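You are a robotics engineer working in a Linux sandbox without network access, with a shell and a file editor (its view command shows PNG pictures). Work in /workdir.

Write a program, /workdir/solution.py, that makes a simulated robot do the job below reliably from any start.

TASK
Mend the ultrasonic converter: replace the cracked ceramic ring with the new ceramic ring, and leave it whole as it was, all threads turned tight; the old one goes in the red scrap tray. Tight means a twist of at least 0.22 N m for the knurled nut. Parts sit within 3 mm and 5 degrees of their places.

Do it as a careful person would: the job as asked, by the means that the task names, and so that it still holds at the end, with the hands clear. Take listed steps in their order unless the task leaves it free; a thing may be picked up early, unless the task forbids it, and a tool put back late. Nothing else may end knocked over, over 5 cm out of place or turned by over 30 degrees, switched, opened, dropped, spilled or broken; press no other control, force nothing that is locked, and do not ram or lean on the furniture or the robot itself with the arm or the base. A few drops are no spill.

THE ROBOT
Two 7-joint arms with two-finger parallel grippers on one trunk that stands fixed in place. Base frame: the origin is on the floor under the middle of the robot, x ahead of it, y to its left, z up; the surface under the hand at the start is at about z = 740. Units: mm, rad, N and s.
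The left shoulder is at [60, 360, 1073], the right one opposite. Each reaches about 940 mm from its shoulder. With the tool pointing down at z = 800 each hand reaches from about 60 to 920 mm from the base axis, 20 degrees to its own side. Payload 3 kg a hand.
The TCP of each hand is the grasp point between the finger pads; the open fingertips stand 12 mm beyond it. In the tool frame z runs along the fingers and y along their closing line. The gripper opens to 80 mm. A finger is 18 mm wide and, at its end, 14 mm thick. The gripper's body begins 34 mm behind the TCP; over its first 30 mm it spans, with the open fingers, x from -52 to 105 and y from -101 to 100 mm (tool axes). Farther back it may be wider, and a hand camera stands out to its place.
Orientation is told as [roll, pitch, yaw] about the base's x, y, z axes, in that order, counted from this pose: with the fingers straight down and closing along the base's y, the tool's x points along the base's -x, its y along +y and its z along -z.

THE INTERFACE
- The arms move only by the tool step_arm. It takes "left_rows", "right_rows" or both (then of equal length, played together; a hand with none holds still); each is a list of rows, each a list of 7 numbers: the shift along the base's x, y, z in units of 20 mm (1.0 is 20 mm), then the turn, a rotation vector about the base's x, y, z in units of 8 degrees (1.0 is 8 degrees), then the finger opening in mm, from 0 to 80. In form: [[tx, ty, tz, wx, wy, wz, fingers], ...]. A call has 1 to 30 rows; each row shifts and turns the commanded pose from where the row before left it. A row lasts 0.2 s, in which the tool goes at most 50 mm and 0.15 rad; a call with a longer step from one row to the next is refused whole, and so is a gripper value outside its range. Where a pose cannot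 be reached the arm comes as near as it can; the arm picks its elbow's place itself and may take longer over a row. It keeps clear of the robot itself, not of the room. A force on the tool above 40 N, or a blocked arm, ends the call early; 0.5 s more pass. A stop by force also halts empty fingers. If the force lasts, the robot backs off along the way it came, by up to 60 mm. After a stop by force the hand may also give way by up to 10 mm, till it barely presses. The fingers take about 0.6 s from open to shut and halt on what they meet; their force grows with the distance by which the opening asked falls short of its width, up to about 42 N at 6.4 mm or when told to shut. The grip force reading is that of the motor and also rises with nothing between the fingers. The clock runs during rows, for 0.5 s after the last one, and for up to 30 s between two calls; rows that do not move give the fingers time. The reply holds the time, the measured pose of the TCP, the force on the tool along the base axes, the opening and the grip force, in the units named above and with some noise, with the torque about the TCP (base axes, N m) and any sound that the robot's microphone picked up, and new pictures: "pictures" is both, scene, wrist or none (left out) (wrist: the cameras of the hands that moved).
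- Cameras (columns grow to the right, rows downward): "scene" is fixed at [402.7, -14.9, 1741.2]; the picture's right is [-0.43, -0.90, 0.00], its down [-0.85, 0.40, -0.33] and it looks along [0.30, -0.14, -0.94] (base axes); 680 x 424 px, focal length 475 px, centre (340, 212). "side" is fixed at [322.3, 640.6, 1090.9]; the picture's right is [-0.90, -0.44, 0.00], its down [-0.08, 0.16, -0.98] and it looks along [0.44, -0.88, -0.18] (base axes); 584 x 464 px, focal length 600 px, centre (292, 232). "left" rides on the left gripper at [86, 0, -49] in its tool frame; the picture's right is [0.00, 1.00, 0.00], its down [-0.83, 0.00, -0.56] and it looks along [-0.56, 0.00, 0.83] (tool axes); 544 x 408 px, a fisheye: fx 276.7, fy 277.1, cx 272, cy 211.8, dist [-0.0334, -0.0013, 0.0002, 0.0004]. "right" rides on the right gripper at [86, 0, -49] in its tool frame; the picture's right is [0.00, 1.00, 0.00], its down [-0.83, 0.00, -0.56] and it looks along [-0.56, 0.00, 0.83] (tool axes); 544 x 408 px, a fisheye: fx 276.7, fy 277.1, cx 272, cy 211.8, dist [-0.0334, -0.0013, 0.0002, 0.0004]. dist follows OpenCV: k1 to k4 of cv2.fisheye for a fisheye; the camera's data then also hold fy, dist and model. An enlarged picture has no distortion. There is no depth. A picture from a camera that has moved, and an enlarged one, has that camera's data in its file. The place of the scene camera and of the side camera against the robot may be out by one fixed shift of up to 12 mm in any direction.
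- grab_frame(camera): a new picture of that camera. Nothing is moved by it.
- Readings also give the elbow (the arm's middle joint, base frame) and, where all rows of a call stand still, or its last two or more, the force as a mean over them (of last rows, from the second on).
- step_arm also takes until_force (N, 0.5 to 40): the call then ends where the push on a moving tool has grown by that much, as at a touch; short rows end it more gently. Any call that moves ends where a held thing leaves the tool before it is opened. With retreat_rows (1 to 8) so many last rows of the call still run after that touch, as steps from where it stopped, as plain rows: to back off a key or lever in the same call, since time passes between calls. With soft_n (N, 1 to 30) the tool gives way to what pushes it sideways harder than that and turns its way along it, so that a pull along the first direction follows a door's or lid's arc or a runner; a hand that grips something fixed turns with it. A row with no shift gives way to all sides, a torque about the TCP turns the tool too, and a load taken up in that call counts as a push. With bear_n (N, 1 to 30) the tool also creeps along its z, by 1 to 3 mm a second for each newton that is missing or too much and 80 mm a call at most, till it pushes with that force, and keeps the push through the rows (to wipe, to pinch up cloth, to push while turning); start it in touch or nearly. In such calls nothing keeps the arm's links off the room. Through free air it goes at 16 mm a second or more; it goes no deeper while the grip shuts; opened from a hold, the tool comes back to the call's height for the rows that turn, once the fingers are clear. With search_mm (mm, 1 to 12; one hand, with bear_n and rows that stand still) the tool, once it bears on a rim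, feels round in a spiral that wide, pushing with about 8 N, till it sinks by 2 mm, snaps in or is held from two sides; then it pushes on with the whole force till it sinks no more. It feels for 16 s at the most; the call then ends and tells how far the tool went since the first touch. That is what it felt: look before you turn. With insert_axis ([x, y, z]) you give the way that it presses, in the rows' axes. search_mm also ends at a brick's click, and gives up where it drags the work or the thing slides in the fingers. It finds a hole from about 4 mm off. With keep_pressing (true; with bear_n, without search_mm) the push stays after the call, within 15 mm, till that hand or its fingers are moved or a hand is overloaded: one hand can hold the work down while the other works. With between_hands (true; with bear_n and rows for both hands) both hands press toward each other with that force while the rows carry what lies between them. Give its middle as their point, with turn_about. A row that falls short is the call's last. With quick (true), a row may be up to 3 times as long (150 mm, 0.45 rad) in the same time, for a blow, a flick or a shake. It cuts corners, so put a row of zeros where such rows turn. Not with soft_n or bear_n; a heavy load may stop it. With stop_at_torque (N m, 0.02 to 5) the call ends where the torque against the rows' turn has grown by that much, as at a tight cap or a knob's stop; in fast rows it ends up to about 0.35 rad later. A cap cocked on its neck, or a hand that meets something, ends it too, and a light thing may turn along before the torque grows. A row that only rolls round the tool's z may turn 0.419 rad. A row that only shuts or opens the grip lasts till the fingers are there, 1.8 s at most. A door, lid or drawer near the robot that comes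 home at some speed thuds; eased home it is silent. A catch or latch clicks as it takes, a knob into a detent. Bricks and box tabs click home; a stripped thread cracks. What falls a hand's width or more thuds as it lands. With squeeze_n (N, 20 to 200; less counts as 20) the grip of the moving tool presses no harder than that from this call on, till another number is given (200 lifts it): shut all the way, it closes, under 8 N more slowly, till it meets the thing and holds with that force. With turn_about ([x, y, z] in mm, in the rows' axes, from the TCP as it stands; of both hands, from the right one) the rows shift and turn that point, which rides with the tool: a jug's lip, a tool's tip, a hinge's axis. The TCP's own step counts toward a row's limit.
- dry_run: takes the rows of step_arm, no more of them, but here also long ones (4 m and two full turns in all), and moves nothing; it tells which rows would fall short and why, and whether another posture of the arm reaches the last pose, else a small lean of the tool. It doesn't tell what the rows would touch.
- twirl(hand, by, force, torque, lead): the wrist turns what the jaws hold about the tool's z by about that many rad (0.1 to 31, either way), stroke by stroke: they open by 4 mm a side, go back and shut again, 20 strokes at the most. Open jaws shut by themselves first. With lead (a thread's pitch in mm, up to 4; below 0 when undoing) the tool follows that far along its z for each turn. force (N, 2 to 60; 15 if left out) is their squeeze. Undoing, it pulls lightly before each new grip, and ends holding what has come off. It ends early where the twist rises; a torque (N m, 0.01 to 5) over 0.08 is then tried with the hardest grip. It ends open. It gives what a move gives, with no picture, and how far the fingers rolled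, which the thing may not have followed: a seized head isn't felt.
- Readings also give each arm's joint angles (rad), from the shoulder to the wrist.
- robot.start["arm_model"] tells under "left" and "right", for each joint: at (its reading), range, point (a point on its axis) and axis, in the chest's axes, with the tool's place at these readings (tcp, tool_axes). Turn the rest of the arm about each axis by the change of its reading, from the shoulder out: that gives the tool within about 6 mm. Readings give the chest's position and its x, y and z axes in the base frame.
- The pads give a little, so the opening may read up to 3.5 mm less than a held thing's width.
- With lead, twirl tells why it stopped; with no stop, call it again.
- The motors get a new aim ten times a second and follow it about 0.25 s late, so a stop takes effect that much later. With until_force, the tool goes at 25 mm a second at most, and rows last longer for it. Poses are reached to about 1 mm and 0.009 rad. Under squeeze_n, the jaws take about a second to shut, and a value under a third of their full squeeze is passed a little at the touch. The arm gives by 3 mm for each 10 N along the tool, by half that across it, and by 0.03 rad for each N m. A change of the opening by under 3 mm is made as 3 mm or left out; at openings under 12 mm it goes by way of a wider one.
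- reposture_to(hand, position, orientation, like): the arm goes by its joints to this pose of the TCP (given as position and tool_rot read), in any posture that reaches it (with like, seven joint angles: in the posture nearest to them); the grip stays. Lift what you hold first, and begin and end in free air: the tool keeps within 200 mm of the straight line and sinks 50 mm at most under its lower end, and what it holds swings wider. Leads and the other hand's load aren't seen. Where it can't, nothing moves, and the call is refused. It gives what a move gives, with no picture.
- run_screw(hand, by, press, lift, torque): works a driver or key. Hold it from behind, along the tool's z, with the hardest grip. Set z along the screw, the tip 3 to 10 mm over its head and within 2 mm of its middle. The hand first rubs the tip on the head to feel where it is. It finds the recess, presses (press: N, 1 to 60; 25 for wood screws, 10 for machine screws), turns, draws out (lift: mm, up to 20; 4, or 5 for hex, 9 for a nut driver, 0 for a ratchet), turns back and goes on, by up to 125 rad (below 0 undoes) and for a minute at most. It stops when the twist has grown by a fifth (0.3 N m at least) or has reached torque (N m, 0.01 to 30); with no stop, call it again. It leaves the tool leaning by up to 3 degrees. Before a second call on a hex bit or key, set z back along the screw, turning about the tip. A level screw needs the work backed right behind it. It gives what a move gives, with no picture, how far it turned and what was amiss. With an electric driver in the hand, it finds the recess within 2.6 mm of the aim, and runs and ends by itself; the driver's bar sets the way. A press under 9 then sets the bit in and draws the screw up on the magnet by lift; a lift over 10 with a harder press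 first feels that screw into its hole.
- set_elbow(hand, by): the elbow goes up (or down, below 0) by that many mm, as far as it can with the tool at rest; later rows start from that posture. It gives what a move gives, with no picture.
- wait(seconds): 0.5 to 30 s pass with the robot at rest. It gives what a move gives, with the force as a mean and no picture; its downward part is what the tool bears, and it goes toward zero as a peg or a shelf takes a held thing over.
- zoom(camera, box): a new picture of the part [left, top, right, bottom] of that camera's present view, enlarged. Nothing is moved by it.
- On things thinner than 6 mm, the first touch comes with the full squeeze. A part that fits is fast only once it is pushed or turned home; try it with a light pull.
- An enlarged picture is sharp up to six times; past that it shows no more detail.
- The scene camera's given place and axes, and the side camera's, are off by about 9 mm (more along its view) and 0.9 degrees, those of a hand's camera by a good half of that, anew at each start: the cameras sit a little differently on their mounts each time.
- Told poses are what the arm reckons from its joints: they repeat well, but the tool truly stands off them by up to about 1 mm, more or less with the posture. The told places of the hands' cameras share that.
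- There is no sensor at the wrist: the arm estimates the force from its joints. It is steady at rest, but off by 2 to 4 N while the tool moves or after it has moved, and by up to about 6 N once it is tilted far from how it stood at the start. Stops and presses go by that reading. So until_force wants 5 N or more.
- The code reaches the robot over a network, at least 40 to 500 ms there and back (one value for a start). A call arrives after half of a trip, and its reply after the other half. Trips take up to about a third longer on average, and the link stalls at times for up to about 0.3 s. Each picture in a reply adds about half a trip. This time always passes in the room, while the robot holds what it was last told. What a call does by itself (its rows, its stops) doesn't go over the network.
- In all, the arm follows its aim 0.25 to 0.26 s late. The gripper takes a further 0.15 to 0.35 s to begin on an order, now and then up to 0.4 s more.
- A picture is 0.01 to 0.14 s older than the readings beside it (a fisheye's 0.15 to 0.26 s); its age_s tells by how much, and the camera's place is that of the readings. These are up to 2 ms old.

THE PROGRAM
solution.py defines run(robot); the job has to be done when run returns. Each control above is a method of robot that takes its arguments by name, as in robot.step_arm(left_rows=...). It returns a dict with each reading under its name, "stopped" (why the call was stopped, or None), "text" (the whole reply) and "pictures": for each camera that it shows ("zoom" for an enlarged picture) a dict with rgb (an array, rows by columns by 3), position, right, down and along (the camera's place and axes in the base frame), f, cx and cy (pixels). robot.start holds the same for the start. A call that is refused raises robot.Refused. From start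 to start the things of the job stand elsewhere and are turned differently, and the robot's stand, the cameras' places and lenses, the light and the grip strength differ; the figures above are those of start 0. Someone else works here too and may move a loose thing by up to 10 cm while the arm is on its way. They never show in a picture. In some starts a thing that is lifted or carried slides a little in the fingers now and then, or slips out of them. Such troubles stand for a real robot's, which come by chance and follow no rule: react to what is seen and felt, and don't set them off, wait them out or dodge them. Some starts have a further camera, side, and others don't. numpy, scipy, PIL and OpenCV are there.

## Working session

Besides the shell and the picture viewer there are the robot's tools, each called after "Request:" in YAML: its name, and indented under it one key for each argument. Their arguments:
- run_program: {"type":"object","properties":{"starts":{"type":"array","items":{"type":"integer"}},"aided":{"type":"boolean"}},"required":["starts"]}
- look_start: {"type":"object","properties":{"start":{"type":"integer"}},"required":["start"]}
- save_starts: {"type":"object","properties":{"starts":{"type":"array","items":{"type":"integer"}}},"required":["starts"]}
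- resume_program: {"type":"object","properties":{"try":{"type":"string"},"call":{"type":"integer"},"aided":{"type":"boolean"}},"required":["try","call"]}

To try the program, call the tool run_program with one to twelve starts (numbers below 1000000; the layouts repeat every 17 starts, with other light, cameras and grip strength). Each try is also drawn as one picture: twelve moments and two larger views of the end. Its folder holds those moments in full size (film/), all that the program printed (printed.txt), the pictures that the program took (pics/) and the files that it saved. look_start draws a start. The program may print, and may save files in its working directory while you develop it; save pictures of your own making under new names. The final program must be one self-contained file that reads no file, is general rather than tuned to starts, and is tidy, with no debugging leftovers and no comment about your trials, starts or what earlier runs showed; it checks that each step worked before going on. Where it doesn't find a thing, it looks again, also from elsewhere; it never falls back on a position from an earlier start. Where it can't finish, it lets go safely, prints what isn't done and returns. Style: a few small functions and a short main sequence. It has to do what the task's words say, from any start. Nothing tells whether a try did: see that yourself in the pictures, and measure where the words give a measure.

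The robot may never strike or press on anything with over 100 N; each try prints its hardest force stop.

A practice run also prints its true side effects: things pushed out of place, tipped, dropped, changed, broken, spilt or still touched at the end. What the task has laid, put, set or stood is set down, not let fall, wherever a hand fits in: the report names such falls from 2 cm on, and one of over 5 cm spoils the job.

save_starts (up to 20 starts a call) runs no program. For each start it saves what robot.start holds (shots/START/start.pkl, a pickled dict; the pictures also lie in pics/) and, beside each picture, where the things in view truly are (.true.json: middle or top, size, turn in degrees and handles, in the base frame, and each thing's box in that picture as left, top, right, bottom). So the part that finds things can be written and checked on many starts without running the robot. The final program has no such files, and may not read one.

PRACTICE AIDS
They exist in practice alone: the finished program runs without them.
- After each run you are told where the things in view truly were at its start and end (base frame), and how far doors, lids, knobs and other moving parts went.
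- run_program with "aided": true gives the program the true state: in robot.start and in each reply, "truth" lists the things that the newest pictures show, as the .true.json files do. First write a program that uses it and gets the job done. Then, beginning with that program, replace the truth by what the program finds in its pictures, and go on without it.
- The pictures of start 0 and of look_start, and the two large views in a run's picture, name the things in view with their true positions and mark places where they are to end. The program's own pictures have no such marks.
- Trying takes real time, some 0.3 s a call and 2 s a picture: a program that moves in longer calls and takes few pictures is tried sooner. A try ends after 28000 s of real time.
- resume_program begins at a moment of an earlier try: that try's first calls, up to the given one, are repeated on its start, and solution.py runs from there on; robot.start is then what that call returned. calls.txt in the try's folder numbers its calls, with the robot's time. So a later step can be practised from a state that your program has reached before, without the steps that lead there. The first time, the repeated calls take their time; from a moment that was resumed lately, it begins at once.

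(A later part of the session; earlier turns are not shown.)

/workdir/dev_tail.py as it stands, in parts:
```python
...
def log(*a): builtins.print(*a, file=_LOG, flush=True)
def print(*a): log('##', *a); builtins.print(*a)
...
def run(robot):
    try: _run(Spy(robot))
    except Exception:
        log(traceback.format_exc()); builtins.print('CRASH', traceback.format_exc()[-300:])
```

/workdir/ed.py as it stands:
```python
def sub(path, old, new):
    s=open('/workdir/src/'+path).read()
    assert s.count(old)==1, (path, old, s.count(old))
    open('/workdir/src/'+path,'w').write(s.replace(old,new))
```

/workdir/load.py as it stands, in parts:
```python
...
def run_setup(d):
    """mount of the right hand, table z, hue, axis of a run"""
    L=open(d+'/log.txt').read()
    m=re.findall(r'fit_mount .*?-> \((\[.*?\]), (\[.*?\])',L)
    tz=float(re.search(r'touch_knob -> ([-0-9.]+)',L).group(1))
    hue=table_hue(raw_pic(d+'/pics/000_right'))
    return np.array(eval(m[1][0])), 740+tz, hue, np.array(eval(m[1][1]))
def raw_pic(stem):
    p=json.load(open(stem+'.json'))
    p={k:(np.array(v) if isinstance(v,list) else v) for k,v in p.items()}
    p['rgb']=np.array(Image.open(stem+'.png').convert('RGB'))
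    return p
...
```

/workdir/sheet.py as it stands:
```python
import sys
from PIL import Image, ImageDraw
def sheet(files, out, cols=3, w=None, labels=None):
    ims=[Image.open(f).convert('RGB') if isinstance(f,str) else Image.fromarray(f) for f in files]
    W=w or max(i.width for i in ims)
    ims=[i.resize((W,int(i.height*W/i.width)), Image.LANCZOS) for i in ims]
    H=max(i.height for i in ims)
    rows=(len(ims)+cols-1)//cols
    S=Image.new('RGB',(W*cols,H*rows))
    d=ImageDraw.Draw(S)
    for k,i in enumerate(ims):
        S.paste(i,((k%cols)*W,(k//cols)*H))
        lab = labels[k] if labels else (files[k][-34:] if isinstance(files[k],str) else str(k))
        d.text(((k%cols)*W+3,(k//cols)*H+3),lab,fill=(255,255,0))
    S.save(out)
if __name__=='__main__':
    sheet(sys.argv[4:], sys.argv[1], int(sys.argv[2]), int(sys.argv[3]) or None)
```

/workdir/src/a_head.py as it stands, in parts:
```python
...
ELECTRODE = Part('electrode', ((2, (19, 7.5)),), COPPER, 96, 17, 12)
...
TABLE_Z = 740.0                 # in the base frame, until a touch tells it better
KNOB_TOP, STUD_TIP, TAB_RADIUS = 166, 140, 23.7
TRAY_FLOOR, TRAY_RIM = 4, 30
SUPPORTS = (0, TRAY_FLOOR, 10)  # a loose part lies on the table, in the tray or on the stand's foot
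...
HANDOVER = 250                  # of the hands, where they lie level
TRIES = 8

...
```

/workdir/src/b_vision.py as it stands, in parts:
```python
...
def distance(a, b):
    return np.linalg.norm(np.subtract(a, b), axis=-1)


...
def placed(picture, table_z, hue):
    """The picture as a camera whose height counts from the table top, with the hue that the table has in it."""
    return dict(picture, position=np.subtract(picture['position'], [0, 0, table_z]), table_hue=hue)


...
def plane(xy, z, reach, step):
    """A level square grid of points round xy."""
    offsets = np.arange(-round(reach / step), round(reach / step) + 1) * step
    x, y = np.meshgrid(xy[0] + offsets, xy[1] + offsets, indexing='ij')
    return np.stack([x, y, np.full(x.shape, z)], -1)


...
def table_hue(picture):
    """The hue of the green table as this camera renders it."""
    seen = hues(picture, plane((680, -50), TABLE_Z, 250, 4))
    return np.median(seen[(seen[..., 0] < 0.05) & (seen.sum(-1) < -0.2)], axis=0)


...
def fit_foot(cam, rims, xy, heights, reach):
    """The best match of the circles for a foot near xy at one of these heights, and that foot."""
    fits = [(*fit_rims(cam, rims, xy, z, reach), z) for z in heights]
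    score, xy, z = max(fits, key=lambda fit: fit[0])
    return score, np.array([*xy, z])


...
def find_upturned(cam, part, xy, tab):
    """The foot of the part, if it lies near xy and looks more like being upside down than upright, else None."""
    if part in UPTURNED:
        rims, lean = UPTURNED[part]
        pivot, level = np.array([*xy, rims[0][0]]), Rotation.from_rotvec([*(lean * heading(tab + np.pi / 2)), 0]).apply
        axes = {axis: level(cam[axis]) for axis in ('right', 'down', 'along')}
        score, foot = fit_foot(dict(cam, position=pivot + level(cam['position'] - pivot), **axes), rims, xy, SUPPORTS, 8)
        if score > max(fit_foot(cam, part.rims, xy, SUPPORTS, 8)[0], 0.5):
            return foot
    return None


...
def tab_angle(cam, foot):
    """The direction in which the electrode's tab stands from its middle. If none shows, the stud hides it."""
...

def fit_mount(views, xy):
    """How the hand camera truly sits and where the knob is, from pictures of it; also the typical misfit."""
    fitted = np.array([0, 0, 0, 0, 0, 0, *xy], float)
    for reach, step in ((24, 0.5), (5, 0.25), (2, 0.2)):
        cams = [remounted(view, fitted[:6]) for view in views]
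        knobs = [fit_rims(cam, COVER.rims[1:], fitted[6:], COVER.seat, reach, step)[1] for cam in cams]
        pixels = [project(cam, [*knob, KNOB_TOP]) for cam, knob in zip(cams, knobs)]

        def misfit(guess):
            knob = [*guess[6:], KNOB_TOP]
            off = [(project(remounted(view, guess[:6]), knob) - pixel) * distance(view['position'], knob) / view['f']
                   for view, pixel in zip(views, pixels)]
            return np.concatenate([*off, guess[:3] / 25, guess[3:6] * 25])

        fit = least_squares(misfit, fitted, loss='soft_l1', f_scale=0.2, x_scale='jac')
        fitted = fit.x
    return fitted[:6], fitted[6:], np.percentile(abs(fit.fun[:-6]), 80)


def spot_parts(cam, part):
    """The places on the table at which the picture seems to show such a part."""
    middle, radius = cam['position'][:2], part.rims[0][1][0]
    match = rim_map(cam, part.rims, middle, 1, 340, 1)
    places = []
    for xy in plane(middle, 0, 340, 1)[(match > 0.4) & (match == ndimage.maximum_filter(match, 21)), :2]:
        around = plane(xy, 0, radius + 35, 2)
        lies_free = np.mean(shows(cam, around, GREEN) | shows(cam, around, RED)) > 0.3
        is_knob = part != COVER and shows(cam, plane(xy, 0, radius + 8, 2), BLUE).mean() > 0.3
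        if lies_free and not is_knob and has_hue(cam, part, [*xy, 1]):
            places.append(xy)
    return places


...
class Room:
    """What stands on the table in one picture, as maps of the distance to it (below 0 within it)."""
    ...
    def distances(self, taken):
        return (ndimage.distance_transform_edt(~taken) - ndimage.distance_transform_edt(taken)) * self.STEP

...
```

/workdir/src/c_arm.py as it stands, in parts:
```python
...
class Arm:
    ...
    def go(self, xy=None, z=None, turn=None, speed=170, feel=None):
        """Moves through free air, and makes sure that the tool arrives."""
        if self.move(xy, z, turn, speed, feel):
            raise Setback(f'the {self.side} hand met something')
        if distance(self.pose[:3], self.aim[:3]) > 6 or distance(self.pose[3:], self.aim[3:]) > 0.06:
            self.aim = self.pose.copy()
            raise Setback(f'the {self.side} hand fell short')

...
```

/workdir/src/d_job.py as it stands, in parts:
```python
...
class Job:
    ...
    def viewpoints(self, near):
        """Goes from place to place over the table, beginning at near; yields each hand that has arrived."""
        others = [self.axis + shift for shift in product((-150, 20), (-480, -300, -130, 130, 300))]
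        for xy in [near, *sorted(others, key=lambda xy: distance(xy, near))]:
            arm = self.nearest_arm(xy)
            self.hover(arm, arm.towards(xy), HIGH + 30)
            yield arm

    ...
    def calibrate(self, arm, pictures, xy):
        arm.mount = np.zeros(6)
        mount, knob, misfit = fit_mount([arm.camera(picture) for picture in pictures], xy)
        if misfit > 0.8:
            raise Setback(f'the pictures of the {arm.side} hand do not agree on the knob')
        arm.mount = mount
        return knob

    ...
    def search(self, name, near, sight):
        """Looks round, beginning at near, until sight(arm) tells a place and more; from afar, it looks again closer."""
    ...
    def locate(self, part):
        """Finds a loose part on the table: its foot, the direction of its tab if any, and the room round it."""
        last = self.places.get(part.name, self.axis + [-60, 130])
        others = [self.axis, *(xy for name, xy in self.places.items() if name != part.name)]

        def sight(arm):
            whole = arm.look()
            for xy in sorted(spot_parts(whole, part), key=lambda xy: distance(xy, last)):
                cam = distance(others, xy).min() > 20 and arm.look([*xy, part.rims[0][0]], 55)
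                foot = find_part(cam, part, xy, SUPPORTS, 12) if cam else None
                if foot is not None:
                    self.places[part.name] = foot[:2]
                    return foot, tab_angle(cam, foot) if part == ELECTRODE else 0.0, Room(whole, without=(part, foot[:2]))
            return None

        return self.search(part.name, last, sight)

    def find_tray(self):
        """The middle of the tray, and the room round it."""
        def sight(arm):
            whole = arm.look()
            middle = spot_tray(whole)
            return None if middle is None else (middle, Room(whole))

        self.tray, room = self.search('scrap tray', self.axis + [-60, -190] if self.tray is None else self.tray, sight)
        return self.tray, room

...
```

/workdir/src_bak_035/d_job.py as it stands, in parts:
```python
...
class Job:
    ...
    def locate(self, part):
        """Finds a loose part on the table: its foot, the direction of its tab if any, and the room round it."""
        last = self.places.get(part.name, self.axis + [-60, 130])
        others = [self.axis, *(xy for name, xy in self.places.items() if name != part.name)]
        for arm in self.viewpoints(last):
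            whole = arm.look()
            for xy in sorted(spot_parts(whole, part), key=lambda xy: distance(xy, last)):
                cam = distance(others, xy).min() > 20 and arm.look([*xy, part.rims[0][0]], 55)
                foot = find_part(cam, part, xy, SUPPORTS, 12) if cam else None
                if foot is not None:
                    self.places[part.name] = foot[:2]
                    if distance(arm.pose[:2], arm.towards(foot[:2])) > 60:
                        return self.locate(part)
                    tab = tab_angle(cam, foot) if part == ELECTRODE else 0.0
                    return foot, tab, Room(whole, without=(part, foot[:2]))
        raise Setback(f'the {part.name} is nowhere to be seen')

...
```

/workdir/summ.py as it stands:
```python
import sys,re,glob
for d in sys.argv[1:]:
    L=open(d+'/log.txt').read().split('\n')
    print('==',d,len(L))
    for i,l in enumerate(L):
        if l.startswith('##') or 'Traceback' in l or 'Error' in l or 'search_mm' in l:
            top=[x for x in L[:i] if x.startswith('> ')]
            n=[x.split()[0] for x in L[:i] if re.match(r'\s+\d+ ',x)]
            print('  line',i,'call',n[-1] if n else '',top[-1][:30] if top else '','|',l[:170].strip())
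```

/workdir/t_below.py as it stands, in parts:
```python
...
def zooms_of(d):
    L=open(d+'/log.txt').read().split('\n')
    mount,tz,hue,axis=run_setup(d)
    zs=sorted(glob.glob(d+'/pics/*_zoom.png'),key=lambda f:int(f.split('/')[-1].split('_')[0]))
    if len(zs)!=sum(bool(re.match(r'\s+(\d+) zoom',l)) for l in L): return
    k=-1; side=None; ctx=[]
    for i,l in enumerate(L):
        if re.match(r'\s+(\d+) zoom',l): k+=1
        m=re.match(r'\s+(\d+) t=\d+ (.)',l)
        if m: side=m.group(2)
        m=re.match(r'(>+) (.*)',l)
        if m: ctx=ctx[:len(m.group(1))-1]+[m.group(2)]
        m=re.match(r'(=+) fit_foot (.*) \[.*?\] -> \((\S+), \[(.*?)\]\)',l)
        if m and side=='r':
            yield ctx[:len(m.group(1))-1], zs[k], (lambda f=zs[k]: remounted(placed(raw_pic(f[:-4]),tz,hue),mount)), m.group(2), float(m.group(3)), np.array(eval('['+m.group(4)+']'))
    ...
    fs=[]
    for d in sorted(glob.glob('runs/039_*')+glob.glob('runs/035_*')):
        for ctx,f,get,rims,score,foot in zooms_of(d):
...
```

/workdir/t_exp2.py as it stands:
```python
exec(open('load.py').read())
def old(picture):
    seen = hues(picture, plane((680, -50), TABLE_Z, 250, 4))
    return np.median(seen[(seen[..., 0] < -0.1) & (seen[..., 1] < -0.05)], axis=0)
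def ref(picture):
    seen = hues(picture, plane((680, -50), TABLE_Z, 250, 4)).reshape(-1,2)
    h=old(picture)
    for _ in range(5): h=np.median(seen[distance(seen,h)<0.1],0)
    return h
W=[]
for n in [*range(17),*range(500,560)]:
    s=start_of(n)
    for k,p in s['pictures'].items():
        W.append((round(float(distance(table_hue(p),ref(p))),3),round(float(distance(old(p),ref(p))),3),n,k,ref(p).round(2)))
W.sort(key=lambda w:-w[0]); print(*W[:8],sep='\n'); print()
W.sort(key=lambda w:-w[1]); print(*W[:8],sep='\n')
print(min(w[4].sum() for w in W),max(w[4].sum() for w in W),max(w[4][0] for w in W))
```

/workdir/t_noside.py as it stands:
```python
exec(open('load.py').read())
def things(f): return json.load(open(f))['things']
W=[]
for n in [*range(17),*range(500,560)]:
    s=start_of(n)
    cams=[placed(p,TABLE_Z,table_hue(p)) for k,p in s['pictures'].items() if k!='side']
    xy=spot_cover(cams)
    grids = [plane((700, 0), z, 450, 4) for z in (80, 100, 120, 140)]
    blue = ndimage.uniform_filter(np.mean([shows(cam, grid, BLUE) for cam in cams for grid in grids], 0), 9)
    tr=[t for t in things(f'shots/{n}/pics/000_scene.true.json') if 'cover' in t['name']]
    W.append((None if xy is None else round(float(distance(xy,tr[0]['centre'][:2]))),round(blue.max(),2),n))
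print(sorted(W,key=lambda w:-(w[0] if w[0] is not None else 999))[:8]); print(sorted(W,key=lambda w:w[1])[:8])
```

```bash
cd /workdir && cat > t_reach.py <<'EOF'
exec(open('load.py').read())
import sys
src=open('src/b_vision.py').read()
body=src[src.index('def fit_mount'):src.index('def spot_parts')]
exec(body.replace('def fit_mount','def fit_wide').replace('(24, 0.5)','(34, 0.5)'))
rng=np.random.default_rng(0)
for d in sorted(glob.glob('runs/039_*')):
    mount,tz,hue,axis=run_setup(d)
    zs=sorted(glob.glob(d+'/pics/*_zoom.png'),key=lambda f:int(f.split('/')[-1].split('_')[0]))[:8]
    views=[placed(raw_pic(f[:-4]),740,hue) for f in zs]
    out=[]
    for off in ((-22,8),(-28,-12),(10,28)):
        for fn in (fit_mount,fit_wide):
            m,k,mis=fn(views,axis+off); out.append('%.1f/%.2f'%(distance(k,axis),mis))
        out.append('|')
    print(d,*out)
EOF
python3 t_reach.py
```

```text
runs/039_start1 0.0/0.08 0.0/0.09 | 22.9/1.44 0.0/0.09 | 17.6/1.11 0.0/0.09 |
runs/039_start100 0.0/0.15 0.0/0.15 | 0.0/0.15 0.0/0.15 | 2.4/0.67 0.0/0.15 |
runs/039_start505 0.0/0.12 0.0/0.12 | 0.0/0.12 0.0/0.12 | 22.3/0.88 0.0/0.12 |
runs/039_start508 0.0/0.16 0.0/0.16 | 0.0/0.16 0.0/0.16 | 0.0/0.16 0.0/0.16 |
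runs/039_start518 0.0/0.11 0.0/0.11 | 23.4/0.61 0.0/0.11 | 18.9/1.21 0.0/0.11 |
runs/039_start522 0.0/0.08 0.0/0.08 | 0.0/0.08 0.0/0.08 | 10.1/1.01 0.0/0.08 |
runs/039_start531 0.0/0.06 0.0/0.06 | 1.5/0.86 0.0/0.06 | 12.7/0.87 0.0/0.06 |
runs/039_start537 0.0/0.14 0.0/0.14 | 9.3/0.96 0.0/0.14 | 5.5/1.47 0.0/0.14 |
runs/039_start548 0.0/0.16 0.0/0.16 | 8.6/0.69 0.0/0.16 | 9.0/2.05 0.0/0.16 |
runs/039_start554 0.0/0.19 0.0/0.20 | 11.7/1.35 0.0/0.20 | 13.3/1.15 0.0/0.20 |
runs/039_start557 0.0/0.09 0.0/0.09 | 18.2/1.12 0.0/0.09 | 0.0/0.08 0.0/0.09 |
runs/039_start559 0.0/0.13 0.0/0.14 | 5.8/0.60 0.0/0.13 | 14.3/1.16 0.0/0.14 |
```

```bash
cd /workdir && grep -h "fit_mount" runs/02[7]_*/log.txt runs/03[59]_*/log.txt | sed -E 's/.*, ([0-9.]+)\) .*/\1/' | sort -n | awk '{a[NR]=$1} END{print NR, a[1], a[int(NR/2)], a[NR-3], a[NR-2], a[NR-1], a[NR]}'; cat > /tmp/e3.py <<'EOF'
from ed import sub
sub('b_vision.py', "((24, 0.5), (5, 0.25), (2, 0.2))", "((34, 0.5), (5, 0.25), (2, 0.2))")
sub('d_job.py', "if misfit > 0.8:", "if misfit > 0.5:")
sub('a_head.py', "TRIES = 8", "TRIES = 12")
EOF
PYTHONPATH=. python3 /tmp/e3.py; awk 'length>120{print FILENAME": "FNR": "$0}' src/*.py
```

```text
108 0.06 0.11 0.2 0.2 0.2 0.26
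src/b_vision.py: 135:         score, foot = fit_foot(dict(cam, position=pivot + level(cam['position'] - pivot), **axes), rims, xy, SUPPORTS, 8)
src/b_vision.py: 255:         cells = ((np.array(points)[:, :2] - self.grid[0, 0, :2]) / self.STEP).round().astype(int).clip(0, len(self.grid) - 1)
src/b_vision.py: 260:         body = [*product((-52, -20, 10, 40), np.linspace(-101, 101, 9), [-34]), *product((70, 105), (-40, 0, 40), [-34])]
src/c_arm.py: 17:     A pose is x, y, z, roll, pitch and yaw. Its point is the middle of the jaws or, with a part in hand, that part's foot.
src/d_job.py: 176:                     return foot, tab_angle(cam, foot) if part == ELECTRODE else 0.0, Room(whole, without=(part, foot[:2]))
src/d_job.py: 192:         """A bare place near a point, and a turn for the hand there; roomy and in the working arm's reach if it can be."""
src/d_job.py: 261:         taker.go(meeting + 200 * side, HANDOVER, [-side[1] * np.pi / 2, np.pi / 4 * (1 if part == ELECTRODE else -1), 0])
src/d_job.py: 284:         """The working arm's upright grasp on a loose part; where there is none, the cover or the part is first moved."""
```

```bash
cd /workdir && cat > /tmp/e4.py <<'EOF'
from ed import sub
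sub('b_vision.py', """        axes = {axis: level(cam[axis]) for axis in ('right', 'down', 'along')}
        score, foot = fit_foot(dict(cam, position=pivot + level(cam['position'] - pivot), **axes), rims, xy, SUPPORTS, 8)
""", """        axes = {axis: level(cam[axis]) for axis in ('right', 'down', 'along')}
        leaning = dict(cam, position=pivot + level(cam['position'] - pivot), **axes)
        score, foot = fit_foot(leaning, rims, xy, SUPPORTS, 8)
""")
sub('b_vision.py', """        cells = ((np.array(points)[:, :2] - self.grid[0, 0, :2]) / self.STEP).round().astype(int).clip(0, len(self.grid) - 1)
        return distances[tuple(cells.T)].min()
""", """        cells = ((np.array(points)[:, :2] - self.grid[0, 0, :2]) / self.STEP).round().astype(int)
        return distances[tuple(cells.clip(0, len(self.grid) - 1).T)].min()
""")
sub('b_vision.py', """        body = [*product((-52, -20, 10, 40), np.linspace(-101, 101, 9), [-34]), *product((70, 105), (-40, 0, 40), [-34])]
""", """        body = [*product((-52, -20, 10, 40), np.linspace(-101, 101, 9), [-34]),
                *product((70, 105), (-40, 0, 40), [-34])]
""")
sub('c_arm.py', """    A pose is x, y, z, roll, pitch and yaw. Its point is the middle of the jaws or, with a part in hand, that part's foot.
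""", """    A pose is x, y, z, roll, pitch and yaw. Its point is the middle of the jaws, or the foot of the part in them.
""")
sub('d_job.py', """                    return foot, tab_angle(cam, foot) if part == ELECTRODE else 0.0, Room(whole, without=(part, foot[:2]))
""", """                    tab = tab_angle(cam, foot) if part == ELECTRODE else 0.0
                    return foot, tab, Room(whole, without=(part, foot[:2]))
""")
sub('d_job.py', """A bare place near a point, and a turn for the hand there; roomy and in the working arm's reach if it can be.""",
"""A bare place near a point, and the hand's turn there; roomy and in the working arm's reach if possible.""")
sub('d_job.py', """        taker.go(meeting + 200 * side, HANDOVER, [-side[1] * np.pi / 2, np.pi / 4 * (1 if part == ELECTRODE else -1), 0])
""", """        pitch = np.pi / 4 if part == ELECTRODE else -np.pi / 4
        taker.go(meeting + 200 * side, HANDOVER, [-side[1] * np.pi / 2, pitch, 0])
""")
sub('d_job.py', """The working arm's upright grasp on a loose part; where there is none, the cover or the part is first moved.""",
"""The working arm's upright grasp on a loose part; if there is none, the cover or the part is moved first.""")
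EOF
PYTHONPATH=. python3 /tmp/e4.py; awk 'length>120{print FILENAME": "FNR": "$0}' src/*.py; cat build.sh; cp dev_tail.py dev_tail_plain.py; sed -i "s/    try: _run(Spy(robot))/    robot.start['pictures'].pop('side', None)\n    try: _run(Spy(robot))/" dev_tail.py; tail -6 dev_tail.py; ./build.sh; python3 -c "import solution"; rm -f log.txt
```

```text
#!/bin/bash
cd /workdir
if [ "$1" = final ]; then cat src/*.py > solution.py; else cat src/*.py dev_tail.py > solution.py; fi
python3 -m py_compile solution.py && wc -l solution.py
_run = run
def run(robot):
    robot.start['pictures'].pop('side', None)
    try: _run(Spy(robot))
    except Exception:
        log(traceback.format_exc()); builtins.print('CRASH', traceback.format_exc()[-300:])
1022 solution.py
```

Request:
run_program:
  starts: [112,113,114,115,116,117,118,119,120,121,122,123]

```text
start 112: the program ran to its end; ended at 1323 s after 481 calls; force stops 0; side effects: none; picture: runs/040_start112/film.png
truly, at the start (base frame, mm): ceramic ring middle [743.0, 110.0, 744.0], turned -167.0 degrees; converter cover middle [770.0, -10.0, 859.0], turned -90.0 degrees; red scrap tray top [710.0, -200.0, 744.0], turned -90.0 degrees; scrap tray middle [710.0, -200.0, 755.0], turned -90.0 degrees
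truly, at the end (base frame, mm): ceramic ring middle [770.0, -10.0, 832.0], turned -6.0 degrees; knurled nut middle [770.0, -10.0, 871.0], turned 85.0 degrees; converter cover middle [770.0, -10.0, 859.0], turned -89.0 degrees; cracked ceramic ring middle [709.0, -199.0, 748.0], turned -89.0 degrees; red scrap tray top [710.0, -200.0, 744.0], turned -90.0 degrees; scrap tray middle [710.0, -200.0, 755.0], turned -90.0 degrees
The converter is mended.

start 113: the program ran to its end; ended at 1117 s after 473 calls; force stops 0; side effects: none; picture: runs/040_start113/film.png
truly, at the start (base frame, mm): ceramic ring middle [772.0, 114.0, 744.0], turned -171.0 degrees; converter cover middle [770.0, -60.0, 859.0], turned -90.0 degrees; red scrap tray top [710.0, -250.0, 744.0], turned -90.0 degrees
truly, at the end (base frame, mm): ceramic ring middle [770.0, -60.0, 832.0], turned -167.0 degrees; converter cover middle [770.0, -60.0, 859.0], turned -90.0 degrees; cracked ceramic ring middle [709.0, -250.0, 748.0], turned -90.0 degrees; red scrap tray top [710.0, -250.0, 744.0], turned -90.0 degrees; scrap tray middle [710.0, -250.0, 755.0], turned -90.0 degrees
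Setback: the new ring is no longer where it was
The converter is mended.

start 114: the program ran to its end; ended at 1019 s after 434 calls; force stops 0; side effects: none; picture: runs/040_start114/film.png
truly, at the start (base frame, mm): ceramic ring middle [664.0, -63.0, 744.0], turned -67.0 degrees; converter cover middle [770.0, -60.0, 859.0], turned -90.0 degrees; red scrap tray top [710.0, -250.0, 744.0], turned -90.0 degrees; scrap tray middle [710.0, -250.0, 755.0], turned -90.0 degrees
truly, at the end (base frame, mm): ceramic ring middle [771.0, -60.0, 832.0], turned -67.0 degrees; converter cover middle [770.0, -60.0, 859.0], turned -90.0 degrees; cracked ceramic ring middle [710.0, -250.0, 748.0], turned -91.0 degrees; red scrap tray top [710.0, -250.0, 744.0], turned -90.0 degrees; scrap tray middle [710.0, -250.0, 755.0], turned -90.0 degrees
The converter is mended.

start 115: the program ran to its end; ended at 1085 s after 462 calls; force stops 0; side effects: none; picture: runs/040_start115/film.png
truly, at the start (base frame, mm): ceramic ring middle [672.0, 85.0, 744.0], turned 81.0 degrees; converter cover middle [770.0, -60.0, 859.0], turned -90.0 degrees; red scrap tray top [710.0, -250.0, 744.0], turned -90.0 degrees; scrap tray middle [710.0, -250.0, 755.0], turned -90.0 degrees
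truly, at the end (base frame, mm): ceramic ring middle [770.0, -60.0, 832.0], turned 91.0 degrees; converter cover middle [770.0, -60.0, 859.0], turned -90.0 degrees; cracked ceramic ring middle [709.0, -250.0, 748.0], turned -90.0 degrees; red scrap tray top [710.0, -250.0, 744.0], turned -90.0 degrees; scrap tray middle [710.0, -250.0, 755.0], turned -90.0 degrees
Setback: the electrode came up with the upper ring
The converter is mended.

start 116: the program ran to its end; ended at 1344 s after 488 calls; force stops 0; side effects: none; picture: runs/040_start116/film.png
truly, at the start (base frame, mm): ceramic ring middle [645.0, 116.0, 744.0], turned -77.0 degrees; converter cover middle [770.0, -60.0, 859.0], turned -90.0 degrees; red scrap tray top [710.0, -250.0, 744.0], turned -90.0 degrees
truly, at the end (base frame, mm): ceramic ring middle [771.0, -59.0, 832.0], turned -77.0 degrees; converter cover middle [770.0, -60.0, 859.0], turned -90.0 degrees; cracked ceramic ring middle [708.0, -252.0, 748.0], turned -90.0 degrees; red scrap tray top [710.0, -250.0, 744.0], turned -90.0 degrees; scrap tray middle [710.0, -250.0, 755.0], turned -90.0 degrees
Setback: the nut slipped from the fingers
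Setback: the electrode came up with the upper ring
The converter is mended.

start 117: the program ran to its end; ended at 1234 s after 431 calls; force stops 0; side effects: none; picture: runs/040_start117/film.png
truly, at the start (base frame, mm): ceramic ring middle [692.0, 71.0, 744.0], turned -107.0 degrees; converter cover middle [770.0, -60.0, 859.0], turned -90.0 degrees; red scrap tray top [710.0, -250.0, 744.0], turned -90.0 degrees; scrap tray middle [710.0, -250.0, 755.0], turned -90.0 degrees
truly, at the end (base frame, mm): ceramic ring middle [770.0, -61.0, 832.0], turned -77.0 degrees; converter cover middle [770.0, -60.0, 859.0], turned -90.0 degrees; cracked ceramic ring middle [708.0, -252.0, 748.0], turned -87.0 degrees; red scrap tray top [710.0, -250.0, 744.0], turned -90.0 degrees; scrap tray middle [710.0, -250.0, 755.0], turned -90.0 degrees
The converter is mended.

start 118: the program ran to its end; ended at 998 s after 431 calls; force stops 0; side effects: none; picture: runs/040_start118/film.png
truly, at the start (base frame, mm): ceramic ring middle [721.0, 54.0, 744.0], turned 140.0 degrees; converter cover middle [770.0, -60.0, 859.0], turned -90.0 degrees; red scrap tray top [710.0, -250.0, 744.0], turned -90.0 degrees; scrap tray middle [710.0, -250.0, 755.0], turned -90.0 degrees
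truly, at the end (base frame, mm): ceramic ring middle [770.0, -60.0, 832.0], turned -160.0 degrees; converter cover middle [770.0, -60.0, 859.0], turned -90.0 degrees; cracked ceramic ring middle [709.0, -250.0, 748.0], turned -89.0 degrees; red scrap tray top [710.0, -250.0, 744.0], turned -90.0 degrees; scrap tray middle [710.0, -250.0, 755.0], turned -90.0 degrees
The converter is mended.

start 119: the program ran to its end; ended at 1146 s after 431 calls; force stops 0; side effects: none; picture: runs/040_start119/film.png
truly, at the start (base frame, mm): ceramic ring middle [671.0, 66.0, 744.0], turned -70.0 degrees; converter cover middle [770.0, -60.0, 859.0], turned -90.0 degrees; red scrap tray top [710.0, -250.0, 744.0], turned -90.0 degrees; scrap tray middle [710.0, -250.0, 755.0], turned -90.0 degrees
truly, at the end (base frame, mm): ceramic ring middle [771.0, -61.0, 832.0], turned -49.0 degrees; converter cover middle [770.0, -60.0, 859.0], turned -87.0 degrees; cracked ceramic ring middle [707.0, -250.0, 748.0], turned -86.0 degrees; red scrap tray top [710.0, -250.0, 744.0], turned -90.0 degrees; scrap tray middle [710.0, -250.0, 755.0], turned -90.0 degrees
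The converter is mended.

start 120: the program ran to its end; ended at 1178 s after 488 calls; force stops 0; side effects: none; picture: runs/040_start120/film.png
truly, at the start (base frame, mm): ceramic ring middle [776.0, 141.0, 744.0], turned 171.0 degrees; converter cover middle [770.0, -60.0, 859.0], turned -90.0 degrees; red scrap tray top [710.0, -250.0, 744.0], turned -90.0 degrees
truly, at the end (base frame, mm): ceramic ring middle [770.0, -59.0, 832.0], turned 170.0 degrees; converter cover middle [770.0, -60.0, 859.0], turned -90.0 degrees; cracked ceramic ring middle [708.0, -251.0, 748.0], turned -89.0 degrees; red scrap tray top [710.0, -250.0, 744.0], turned -90.0 degrees; scrap tray middle [710.0, -250.0, 755.0], turned -90.0 degrees
Setback: the electrode came up with the upper ring
The converter is mended.

start 121: the program ran to its end; ended at 1108 s after 456 calls; force stops 0; side effects: none; picture: runs/040_start121/film.png
truly, at the start (base frame, mm): ceramic ring middle [739.0, 90.0, 744.0], turned 44.0 degrees; converter cover middle [770.0, -60.0, 859.0], turned -90.0 degrees; red scrap tray top [710.0, -250.0, 744.0], turned -90.0 degrees
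truly, at the end (base frame, mm): ceramic ring middle [771.0, -60.0, 832.0], turned 95.0 degrees; converter cover middle [770.0, -60.0, 859.0], turned -90.0 degrees; cracked ceramic ring middle [708.0, -251.0, 748.0], turned -90.0 degrees; red scrap tray top [710.0, -250.0, 744.0], turned -90.0 degrees; scrap tray middle [710.0, -250.0, 755.0], turned -90.0 degrees
The converter is mended.

start 122: the program ran to its end; ended at 1021 s after 459 calls; force stops 0; side effects: none; picture: runs/040_start122/film.png
truly, at the start (base frame, mm): ceramic ring middle [669.0, 180.0, 744.0], turned -176.0 degrees; converter cover middle [770.0, -10.0, 859.0], turned -90.0 degrees; red scrap tray top [710.0, -200.0, 744.0], turned -90.0 degrees
truly, at the end (base frame, mm): ceramic ring middle [770.0, -10.0, 832.0], turned 173.0 degrees; converter cover middle [770.0, -10.0, 859.0], turned -90.0 degrees; cracked ceramic ring middle [709.0, -200.0, 748.0], turned -90.0 degrees; red scrap tray top [710.0, -200.0, 744.0], turned -90.0 degrees
The converter is mended.

start 123: the program ran to its end; ended at 1102 s after 460 calls; force stops 0; side effects: none; picture: runs/040_start123/film.png
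truly, at the start (base frame, mm): ceramic ring middle [819.0, -30.0, 744.0], turned -139.0 degrees; converter cover middle [770.0, -160.0, 859.0], turned -90.0 degrees; red scrap tray top [710.0, -350.0, 744.0], turned -90.0 degrees; scrap tray middle [710.0, -350.0, 755.0], turned -90.0 degrees
truly, at the end (base frame, mm): ceramic ring middle [771.0, -160.0, 832.0], turned -168.0 degrees; converter cover middle [770.0, -160.0, 859.0], turned -90.0 degrees; cracked ceramic ring middle [709.0, -351.0, 748.0], turned -90.0 degrees; red scrap tray top [710.0, -350.0, 744.0], turned -90.0 degrees; scrap tray middle [710.0, -350.0, 755.0], turned -90.0 degrees
The converter is mended.
```

```bash
cd /workdir && cat > t_loosen.py <<'EOF'
import glob,re
for d in sorted(glob.glob('runs/03[59]_*')+glob.glob('runs/040_*')):
    L=open(d+'/log.txt').read().split('\n')
    for i,l in enumerate(L):
        if l=='>>> loosen':
            seg=L[i:i+30]
            sq=[x for x in seg if '1x->0' in x and 'pictures' not in x]
            f=lambda x: re.search(r'p=(\[.*?\]).*F=(\[.*?\]) w=(\S+)',x).groups()
            lift=[x for x in seg if re.search(r' [67]x->0  p',x)]
            ax=[x for x in seg if 'reach_for upper' in x][0].split('[')[1][:-2]
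            bad=any('>>>> loosen' in x for x in seg[:26])
            print(d[5:].ljust(13),'BAD' if bad else 'ok ',ax,*f(sq[0]),'|',*f(sq[1]),'|',f(lift[0])[1] if lift else '')
EOF
python3 t_loosen.py; python3 summ.py runs/040_start116
```

```text
035_start100  ok  770.1, -58.5, 98.0 [767.0, -58.4, 114.0] [1.5, -0.4, 0.0] 40.2/49.5 | [770.4, -58.4, 112.3] [1.2, -0.2, -0.3] 36.8/48.5 | [0.1, 0.2, -2.2]
035_start101  ok  769.2, -59.7, 98.0 [767.3, -60.0, 115.0] [2.7, -1.3, 4.1] 39.6/40.4 | [769.2, -59.7, 112.2] [-0.6, -2.1, 1.3] 36.9/40.5 | [-2.7, 0.1, 0.4]
035_start102  ok  769.0, -60.0, 98.0 [767.5, -59.4, 115.0] [3.4, 1.2, 2.3] 39.8/41.2 | [768.7, -59.6, 112.9] [1.1, -1.6, 2.3] 36.8/40.7 | [0.1, -1.4, 0.4]
035_start103  BAD 770.3, -61.4, 98.0 [767.1, -61.3, 114.3] [-2.9, -0.9, -0.2] 39.8/42.0 | [770.3, -61.5, 113.3] [-0.2, 1.7, -1.2] 36.8/41.7 | [-0.9, 0.2, -1.9]
035_start103  ok  770.3, -61.4, 98.0 [767.1, -60.9, 114.3] [1.3, -0.3, 1.9] 39.9/41.9 | [770.6, -61.4, 113.0] [-0.8, 0.2, 0.6] 36.9/42.3 | [0.8, 1.2, -1.6]
035_start104  ok  770.2, -59.0, 98.0 [767.0, -59.4, 113.4] [1.4, -0.3, 1.1] 40.2/35.9 | [770.4, -59.1, 112.8] [0.4, -0.2, -0.8] 36.8/35.4 | [0.1, -0.5, -2.7]
035_start105  ok  769.1, -10.0, 98.0 [767.5, -9.7, 116.9] [5.7, 3.1, 3.3] 39.2/47.2 | [768.7, -10.3, 114.5] [0.0, 0.4, -0.2] 36.6/47.1 | [-1.3, 0.2, -3.6]
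035_start106  ok  769.2, -160.5, 98.0 [767.1, -160.6, 113.9] [0.6, 1.7, 1.6] 39.8/43.9 | [769.0, -160.7, 112.6] [-1.9, 0.7, 0.5] 36.8/43.8 | [-0.9, 0.8, -2.4]
035_start107  ok  770.4, -60.1, 98.0 [767.0, -59.9, 113.3] [0.7, -0.4, 3.0] 39.8/47.6 | [769.7, -60.0, 112.2] [0.4, -0.4, 1.1] 36.7/48.1 | [1.9, -0.2, -0.6]
035_start108  ok  768.6, -60.8, 98.0 [767.1, -61.3, 115.3] [5.8, 1.6, 0.9] 39.4/41.0 | [768.6, -60.5, 111.8] [0.8, 1.0, -1.7] 37.0/41.2 | [0.7, 0.7, -4.2]
035_start109  ok  770.4, -9.5, 98.0 [766.9, -9.8, 113.1] [-1.7, -2.5, 4.0] 40.5/35.9 | [770.4, -9.3, 111.9] [-1.5, 0.5, 1.2] 37.0/36.5 | [1.6, -0.3, 0.6]
035_start110  ok  769.2, -59.1, 98.0 [767.1, -59.5, 113.7] [3.4, -0.9, 0.7] 40.3/38.6 | [768.6, -59.4, 113.0] [-0.3, 0.5, -0.1] 37.0/38.4 | [1.4, -1.7, -1.7]
035_start111  ok  770.1, -9.0, 98.0 [766.9, -9.0, 114.2] [1.1, -0.1, 2.9] 39.8/44.8 | [770.5, -8.9, 113.0] [0.2, -0.4, 0.2] 36.8/44.6 | [0.7, 0.1, -0.8]
039_start1    ok  770.5, -60.9, 98.0 [767.5, -60.2, 114.9] [-3.7, -1.8, 1.4] 39.8/48.0 | [770.0, -61.0, 112.5] [-0.8, -0.3, -0.9] 36.7/48.0 | [-0.5, -1.1, 0.0]
039_start100  ok  770.2, -58.6, 98.0 [766.9, -58.1, 113.8] [0.6, -0.4, 0.1] 40.0/48.6 | [769.8, -58.9, 112.3] [1.0, 0.9, 1.0] 36.8/49.4 | [0.4, 0.7, -2.3]
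039_start505  BAD 769.3, -59.5, 98.0 [767.5, -59.7, 116.0] [-0.7, -0.8, 4.6] 39.5/36.7 | [769.4, -59.7, 113.9] [-1.3, -0.3, -0.6] 37.0/37.0 | [-0.9, 0.5, -2.1]
039_start505  BAD 769.3, -59.5, 98.0 [767.4, -59.4, 114.3] [-0.2, 0.0, 2.4] 39.9/36.7 | [769.9, -59.3, 113.1] [-0.9, -0.5, 0.5] 37.0/37.2 | [-0.2, 0.9, -0.6]
039_start505  ok  769.3, -59.5, 98.0 [767.5, -60.6, 114.6] [1.2, -1.3, 2.0] 39.9/37.3 | [769.6, -59.4, 113.4] [-1.6, 0.7, 0.6] 36.8/36.6 | [-1.3, 0.6, -0.4]
039_start508  ok  770.8, -60.1, 98.0 [767.5, -60.3, 113.5] [-2.6, -1.8, 2.1] 40.2/37.6 | [771.3, -60.4, 112.2] [-1.3, -1.7, -1.1] 37.1/38.1 | [-0.9, -0.6, -2.1]
039_start518  ok  770.6, -59.8, 98.0 [767.4, -59.6, 114.0] [-1.1, 0.3, 3.2] 40.3/42.1 | [770.4, -59.9, 113.1] [1.4, 0.7, 1.2] 36.7/41.7 | [1.7, 1.5, -1.9]
039_start522  ok  768.9, -59.9, 98.0 [767.1, -60.2, 115.4] [0.4, -1.7, 3.8] 39.2/44.2 | [768.6, -60.3, 112.8] [-1.6, -1.1, 1.0] 36.7/44.2 | [-1.3, -0.2, -1.7]
039_start531  ok  770.4, -161.0, 98.0 [767.3, -160.9, 113.5] [0.8, 0.0, 3.2] 40.0/34.4 | [770.4, -161.3, 112.3] [-1.3, 1.0, 0.2] 37.0/34.8 | [0.3, 1.7, -1.2]
039_start537  ok  770.8, -9.8, 98.0 [767.3, -10.2, 113.3] [-2.6, -2.9, 0.5] 40.2/42.8 | [771.4, -9.8, 112.8] [-1.7, -0.6, 0.4] 36.7/42.9 | [0.3, -1.0, -2.1]
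039_start548  ok  770.5, -159.8, 98.0 [767.6, -159.8, 114.6] [0.2, 1.1, 1.5] 40.3/42.1 | [770.8, -159.7, 113.0] [-0.1, 0.4, 0.4] 36.8/42.0 | [-0.5, -0.3, -0.6]
039_start554  ok  769.6, -11.1, 98.0 [767.6, -10.8, 114.3] [3.6, 1.9, -1.0] 40.3/42.0 | [770.1, -10.9, 113.9] [-0.4, 0.1, 1.9] 36.9/41.9 | [-0.9, 0.1, -0.9]
039_start557  ok  770.3, -59.2, 98.0 [767.1, -58.8, 114.2] [1.8, 3.9, 0.6] 40.3/39.3 | [770.1, -58.8, 112.7] [-0.9, 0.7, -0.2] 37.0/38.9 | [-0.1, 1.3, -2.6]
039_start559  ok  770.6, -60.3, 98.0 [767.2, -60.0, 114.1] [-2.3, 1.4, 2.1] 39.7/46.2 | [770.2, -60.5, 112.3] [0.9, -1.0, -0.2] 36.9/46.1 | [0.7, 0.0, -1.7]
040_start112  ok  769.8, -9.8, 98.0 [767.3, -10.3, 114.0] [4.2, 0.3, 2.6] 40.3/47.7 | [769.8, -9.6, 112.5] [-0.1, 0.8, 1.7] 36.7/47.4 | [0.2, 0.6, 1.3]
040_start113  ok  770.0, -58.9, 98.0 [767.0, -58.7, 114.5] [1.1, 0.3, 4.4] 39.8/43.9 | [770.7, -59.5, 112.8] [-1.7, -0.2, 2.5] 36.8/43.7 | [-1.2, 0.8, -0.1]
040_start114  ok  769.3, -59.8, 98.0 [767.2, -59.4, 114.4] [2.7, 0.2, 2.7] 40.0/48.9 | [769.8, -59.8, 112.8] [-1.7, 0.9, 1.0] 36.8/48.8 | [0.1, -0.2, -1.1]
040_start115  BAD 768.7, -59.5, 98.0 [767.3, -59.9, 116.6] [6.2, 2.6, 5.7] 39.4/43.9 | [768.8, -59.7, 113.2] [1.9, -0.3, 1.8] 36.7/44.5 | [0.6, -0.1, 0.3]
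040_start115  ok  768.7, -59.5, 98.0 [767.5, -59.4, 115.1] [4.7, -1.0, 2.9] 39.7/44.0 | [768.6, -59.9, 113.0] [1.3, 0.7, -0.2] 36.7/43.6 | [0.9, -1.3, 0.7]
040_start116  BAD 770.6, -61.3, 98.0 [767.3, -61.1, 114.3] [0.4, -0.5, 4.1] 40.3/47.2 | [770.9, -61.0, 113.1] [-1.0, 1.7, 0.7] 36.8/46.7 | [1.7, 3.6, -4.0]
040_start116  ok  770.6, -61.3, 98.0 [767.3, -59.7, 114.2] [1.9, 2.8, 1.2] 39.4/46.5 | [770.6, -60.8, 112.1] [-0.1, 0.1, 0.2] 35.8/46.1 | [-0.4, -0.2, -1.1]
040_start117  ok  770.4, -61.0, 98.0 [767.5, -61.4, 114.8] [0.8, -0.2, 3.7] 40.0/37.3 | [770.6, -61.2, 113.8] [0.4, 0.6, -0.7] 37.0/36.9 | [-0.2, 0.5, -1.6]
040_start118  ok  769.3, -59.1, 98.0 [767.4, -59.5, 116.0] [3.5, -0.5, 1.7] 39.2/49.2 | [768.8, -59.6, 112.7] [1.1, 0.2, -1.5] 36.8/49.4 | [0.1, 0.4, -2.1]
040_start119  ok  769.7, -59.4, 98.0 [767.2, -60.2, 114.2] [2.7, 0.1, 1.6] 40.2/42.8 | [769.7, -59.5, 112.6] [-0.6, -0.5, 1.0] 36.8/43.2 | [1.7, 0.5, -1.3]
040_start120  BAD 771.1, -61.4, 98.0 [767.9, -61.8, 113.4] [0.0, -1.6, 1.0] 40.3/41.8 | [771.6, -61.7, 112.8] [-0.4, -1.9, -1.4] 36.8/42.2 | [0.4, 0.1, -2.1]
040_start120  ok  771.1, -61.4, 98.0 [768.3, -61.6, 114.3] [1.9, -1.1, 2.0] 40.0/41.9 | [771.5, -61.3, 112.5] [0.7, -0.9, -0.3] 36.8/42.0 | [1.1, -0.6, -1.2]
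040_start121  ok  768.8, -59.8, 98.0 [767.4, -60.3, 114.3] [2.3, -2.3, 3.3] 39.6/46.7 | [768.6, -59.8, 112.0] [-1.4, -1.6, 3.8] 36.9/47.0 | [-1.7, 0.3, 1.1]
040_start122  ok  771.3, -10.7, 98.0 [767.4, -10.3, 113.1] [-2.4, -1.3, 2.7] 39.9/38.3 | [771.5, -10.2, 112.4] [0.5, -0.6, 0.6] 37.0/37.6 | [1.7, 0.2, -3.2]
040_start123  ok  769.2, -159.7, 98.0 [767.2, -159.7, 114.1] [2.3, -2.2, 1.6] 40.2/42.6 | [769.6, -160.5, 113.1] [-0.6, -0.4, -0.6] 36.8/43.4 | [1.1, -0.5, 0.1]
== runs/040_start116 824
  line 177 call 117 > put_aside nut | ## Setback: the nut slipped from the fingers
  line 320 call 206 > put_aside upper ring | ## Setback: the electrode came up with the upper ring
  line 819 call 486 > install cover | ## The converter is mended.
```

```bash
cd /workdir && cp dev_tail_plain.py dev_tail.py && rm -rf src_bak_040 && cp -r src src_bak_040 && ./build.sh final && python3 -m pyflakes solution.py 2>&1 | head; grep -n -i "truth\|open(\|debug\|start [0-9]\|trial\|todo\|log(" solution.py | grep -v "np.log" ; grep -n "print(" solution.py; grep -n "#" solution.py | cut -c1-150; python3 - <<'EOF'
import ast
t=ast.parse(open('solution.py').read())
names=[n.name for n in ast.walk(t) if isinstance(n,ast.FunctionDef)]
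src=open('solution.py').read()
import re
print([n for n in names if len(re.findall(r'\b'+n+r'\b',src))<2 and not n.startswith('__')])
consts=re.findall(r'\b[A-Z][A-Z_]{2,}\b',src)
print([c for c in set(consts) if consts.count(c)<2])
print(sorted([(n.end_lineno-n.lineno+1,n.name) for n in ast.walk(t) if isinstance(n,ast.FunctionDef)])[-8:])
EOF
```

```text
967 solution.py
python3.13: No module named pyflakes
14:# Hues are log(red / green) and log(blue / green), counted from the hue of the table, and a tolerance.
535:                print(f'Setback: {setback}')
961:        print('The converter is mended.')
963:        print(f'Not done: the job got no further than "{step}".')
967:        print('Not done: the hands could not be taken back.')
14:# Hues are log(red / green) and log(blue / green), counted from the hue of the table, and a tolerance.
18:# rims: the (height, radii) of the circles seen from above, the broad face first; seat: the height of the
19:# part's foot in the converter; grip: the height of the TCP over that foot; width: what the jaws close on.
30:# The rims of the parts whose two sides differ, as they lie upside down, and how far they then lean.
33:TABLE_Z = 740.0                 # in the base frame, until a touch tells it better
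36:SUPPORTS = (0, TRAY_FLOOR, 10)  # a loose part lies on the table, in the tray or on the stand's foot
37:THREAD_START = 133              # where the nut's foot rests before it is turned
38:PITCH = 1.5                     # how far the nut goes in one turn
39:TWIST = 0.32                    # the N m to which it is tightened
40:FINGERTIP = 12                  # how far the fingers reach beyond the TCP
41:CLEAR = STUD_TIP + 12           # of a part's foot, where it passes over the stud
42:HIGH = 190                      # of the TCP, where the empty hand clears everything
43:HANDOVER = 250                  # of the hands, where they lie level
55:# ---------------------------------------------------------------- seeing
320:# ---------------------------------------------------------------- moving
341:        self.sense = round(model['axis'][0][2])     # the arms are mirror images
342:        self.yaw_range = np.sort(-self.sense * np.array(model['range'][6]))     # counted from the arm's bearing
379:        origin = self.aim + ((self.pose - self.aim) / 2).clip(-1, 1)     # keeps small errors from adding up
484:# ---------------------------------------------------------------- the job
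486:# foot and tab: how the part lies; tcp and turn: how the arm takes it.
517:        self.arms = [Arm(robot, 'right'), Arm(robot, 'left')]     # the first one works on the converter
519:        self.axis = None          # of the converter
520:        self.tab = None           # the direction in which the electrode's tab has to stand
521:        self.tray = None          # where the scrap tray was last
522:        self.places = {}          # and each loose part, by name
523:        self.failed_yaws = []     # of the grasps since the last one that held
552:    # ------------------------------------------------------------ looking round
687:    # ------------------------------------------------------------ handling parts
737:        taken = part._replace(width=2 * part.rims[0][1][0])     # by the rim, where the giver's fingers are not
838:        if part not in (ELECTRODE, COVER):     # the fingers hide these
882:    # ------------------------------------------------------------ the steps
['run']
['INTER_LINEAR']
[(16, 'put_on'), (16, 'rim_map'), (17, 'fit_mount'), (17, 'locate'), (17, 'scrap'), (17, 'take_off'), (18, 'turn_over'), (23, 'pick')]
```

```bash
cd /workdir && cat > /tmp/e5.py <<'EOF'
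from ed import sub
sub('d_job.py', "last = self.places.get(part.name, self.axis + [-60, 130])", "last = self.places.get(part.name, self.axis)")
sub('d_job.py', "self.search('scrap tray', self.axis + [-60, -190] if self.tray is None else self.tray, sight)", "self.search('scrap tray', self.axis if self.tray is None else self.tray, sight)")
sub('d_job.py', "product((-150, 20), (-480, -300, -130, 130, 300))", "product((-150, 20), (-480, -300, -130, 130, 300, 480))")
sub('b_vision.py', "plane((680, -50), TABLE_Z, 250, 4)", "plane(AHEAD, TABLE_Z, 250, 4)")
sub('b_vision.py', "plane((700, 0), z, 450, 4)", "plane(AHEAD, z, 450, 4)")
sub('a_head.py', """KNOB_TOP, STUD_TIP""", """AHEAD = (700, 0)                # the middle of the work area
KNOB_TOP, STUD_TIP""")
EOF
PYTHONPATH=. python3 /tmp/e5.py && python3 t_exp2.py | head -3 && python3 t_noside.py && ./build.sh
```

```text
(0.008, 0.0, 6, 'left', array([-0.2 , -0.21], dtype=float32))
(0.008, 0.03, 551, 'side', array([-0.1 , -0.22], dtype=float32))
(0.007, 0.0, 533, 'side', array([-0.26, -0.16], dtype=float32))
[(23, np.float64(0.92), 554), (19, np.float64(0.9), 552), (18, np.float64(0.84), 507), (18, np.float64(0.96), 516), (16, np.float64(0.89), 505), (16, np.float64(0.84), 548), (15, np.float64(0.97), 12), (15, np.float64(0.92), 13)]
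[(7, np.float64(0.7), 14), (13, np.float64(0.72), 514), (14, np.float64(0.75), 3), (2, np.float64(0.78), 512), (6, np.float64(0.8), 16), (11, np.float64(0.82), 527), (14, np.float64(0.83), 517), (18, np.float64(0.84), 507)]
1022 solution.py
```

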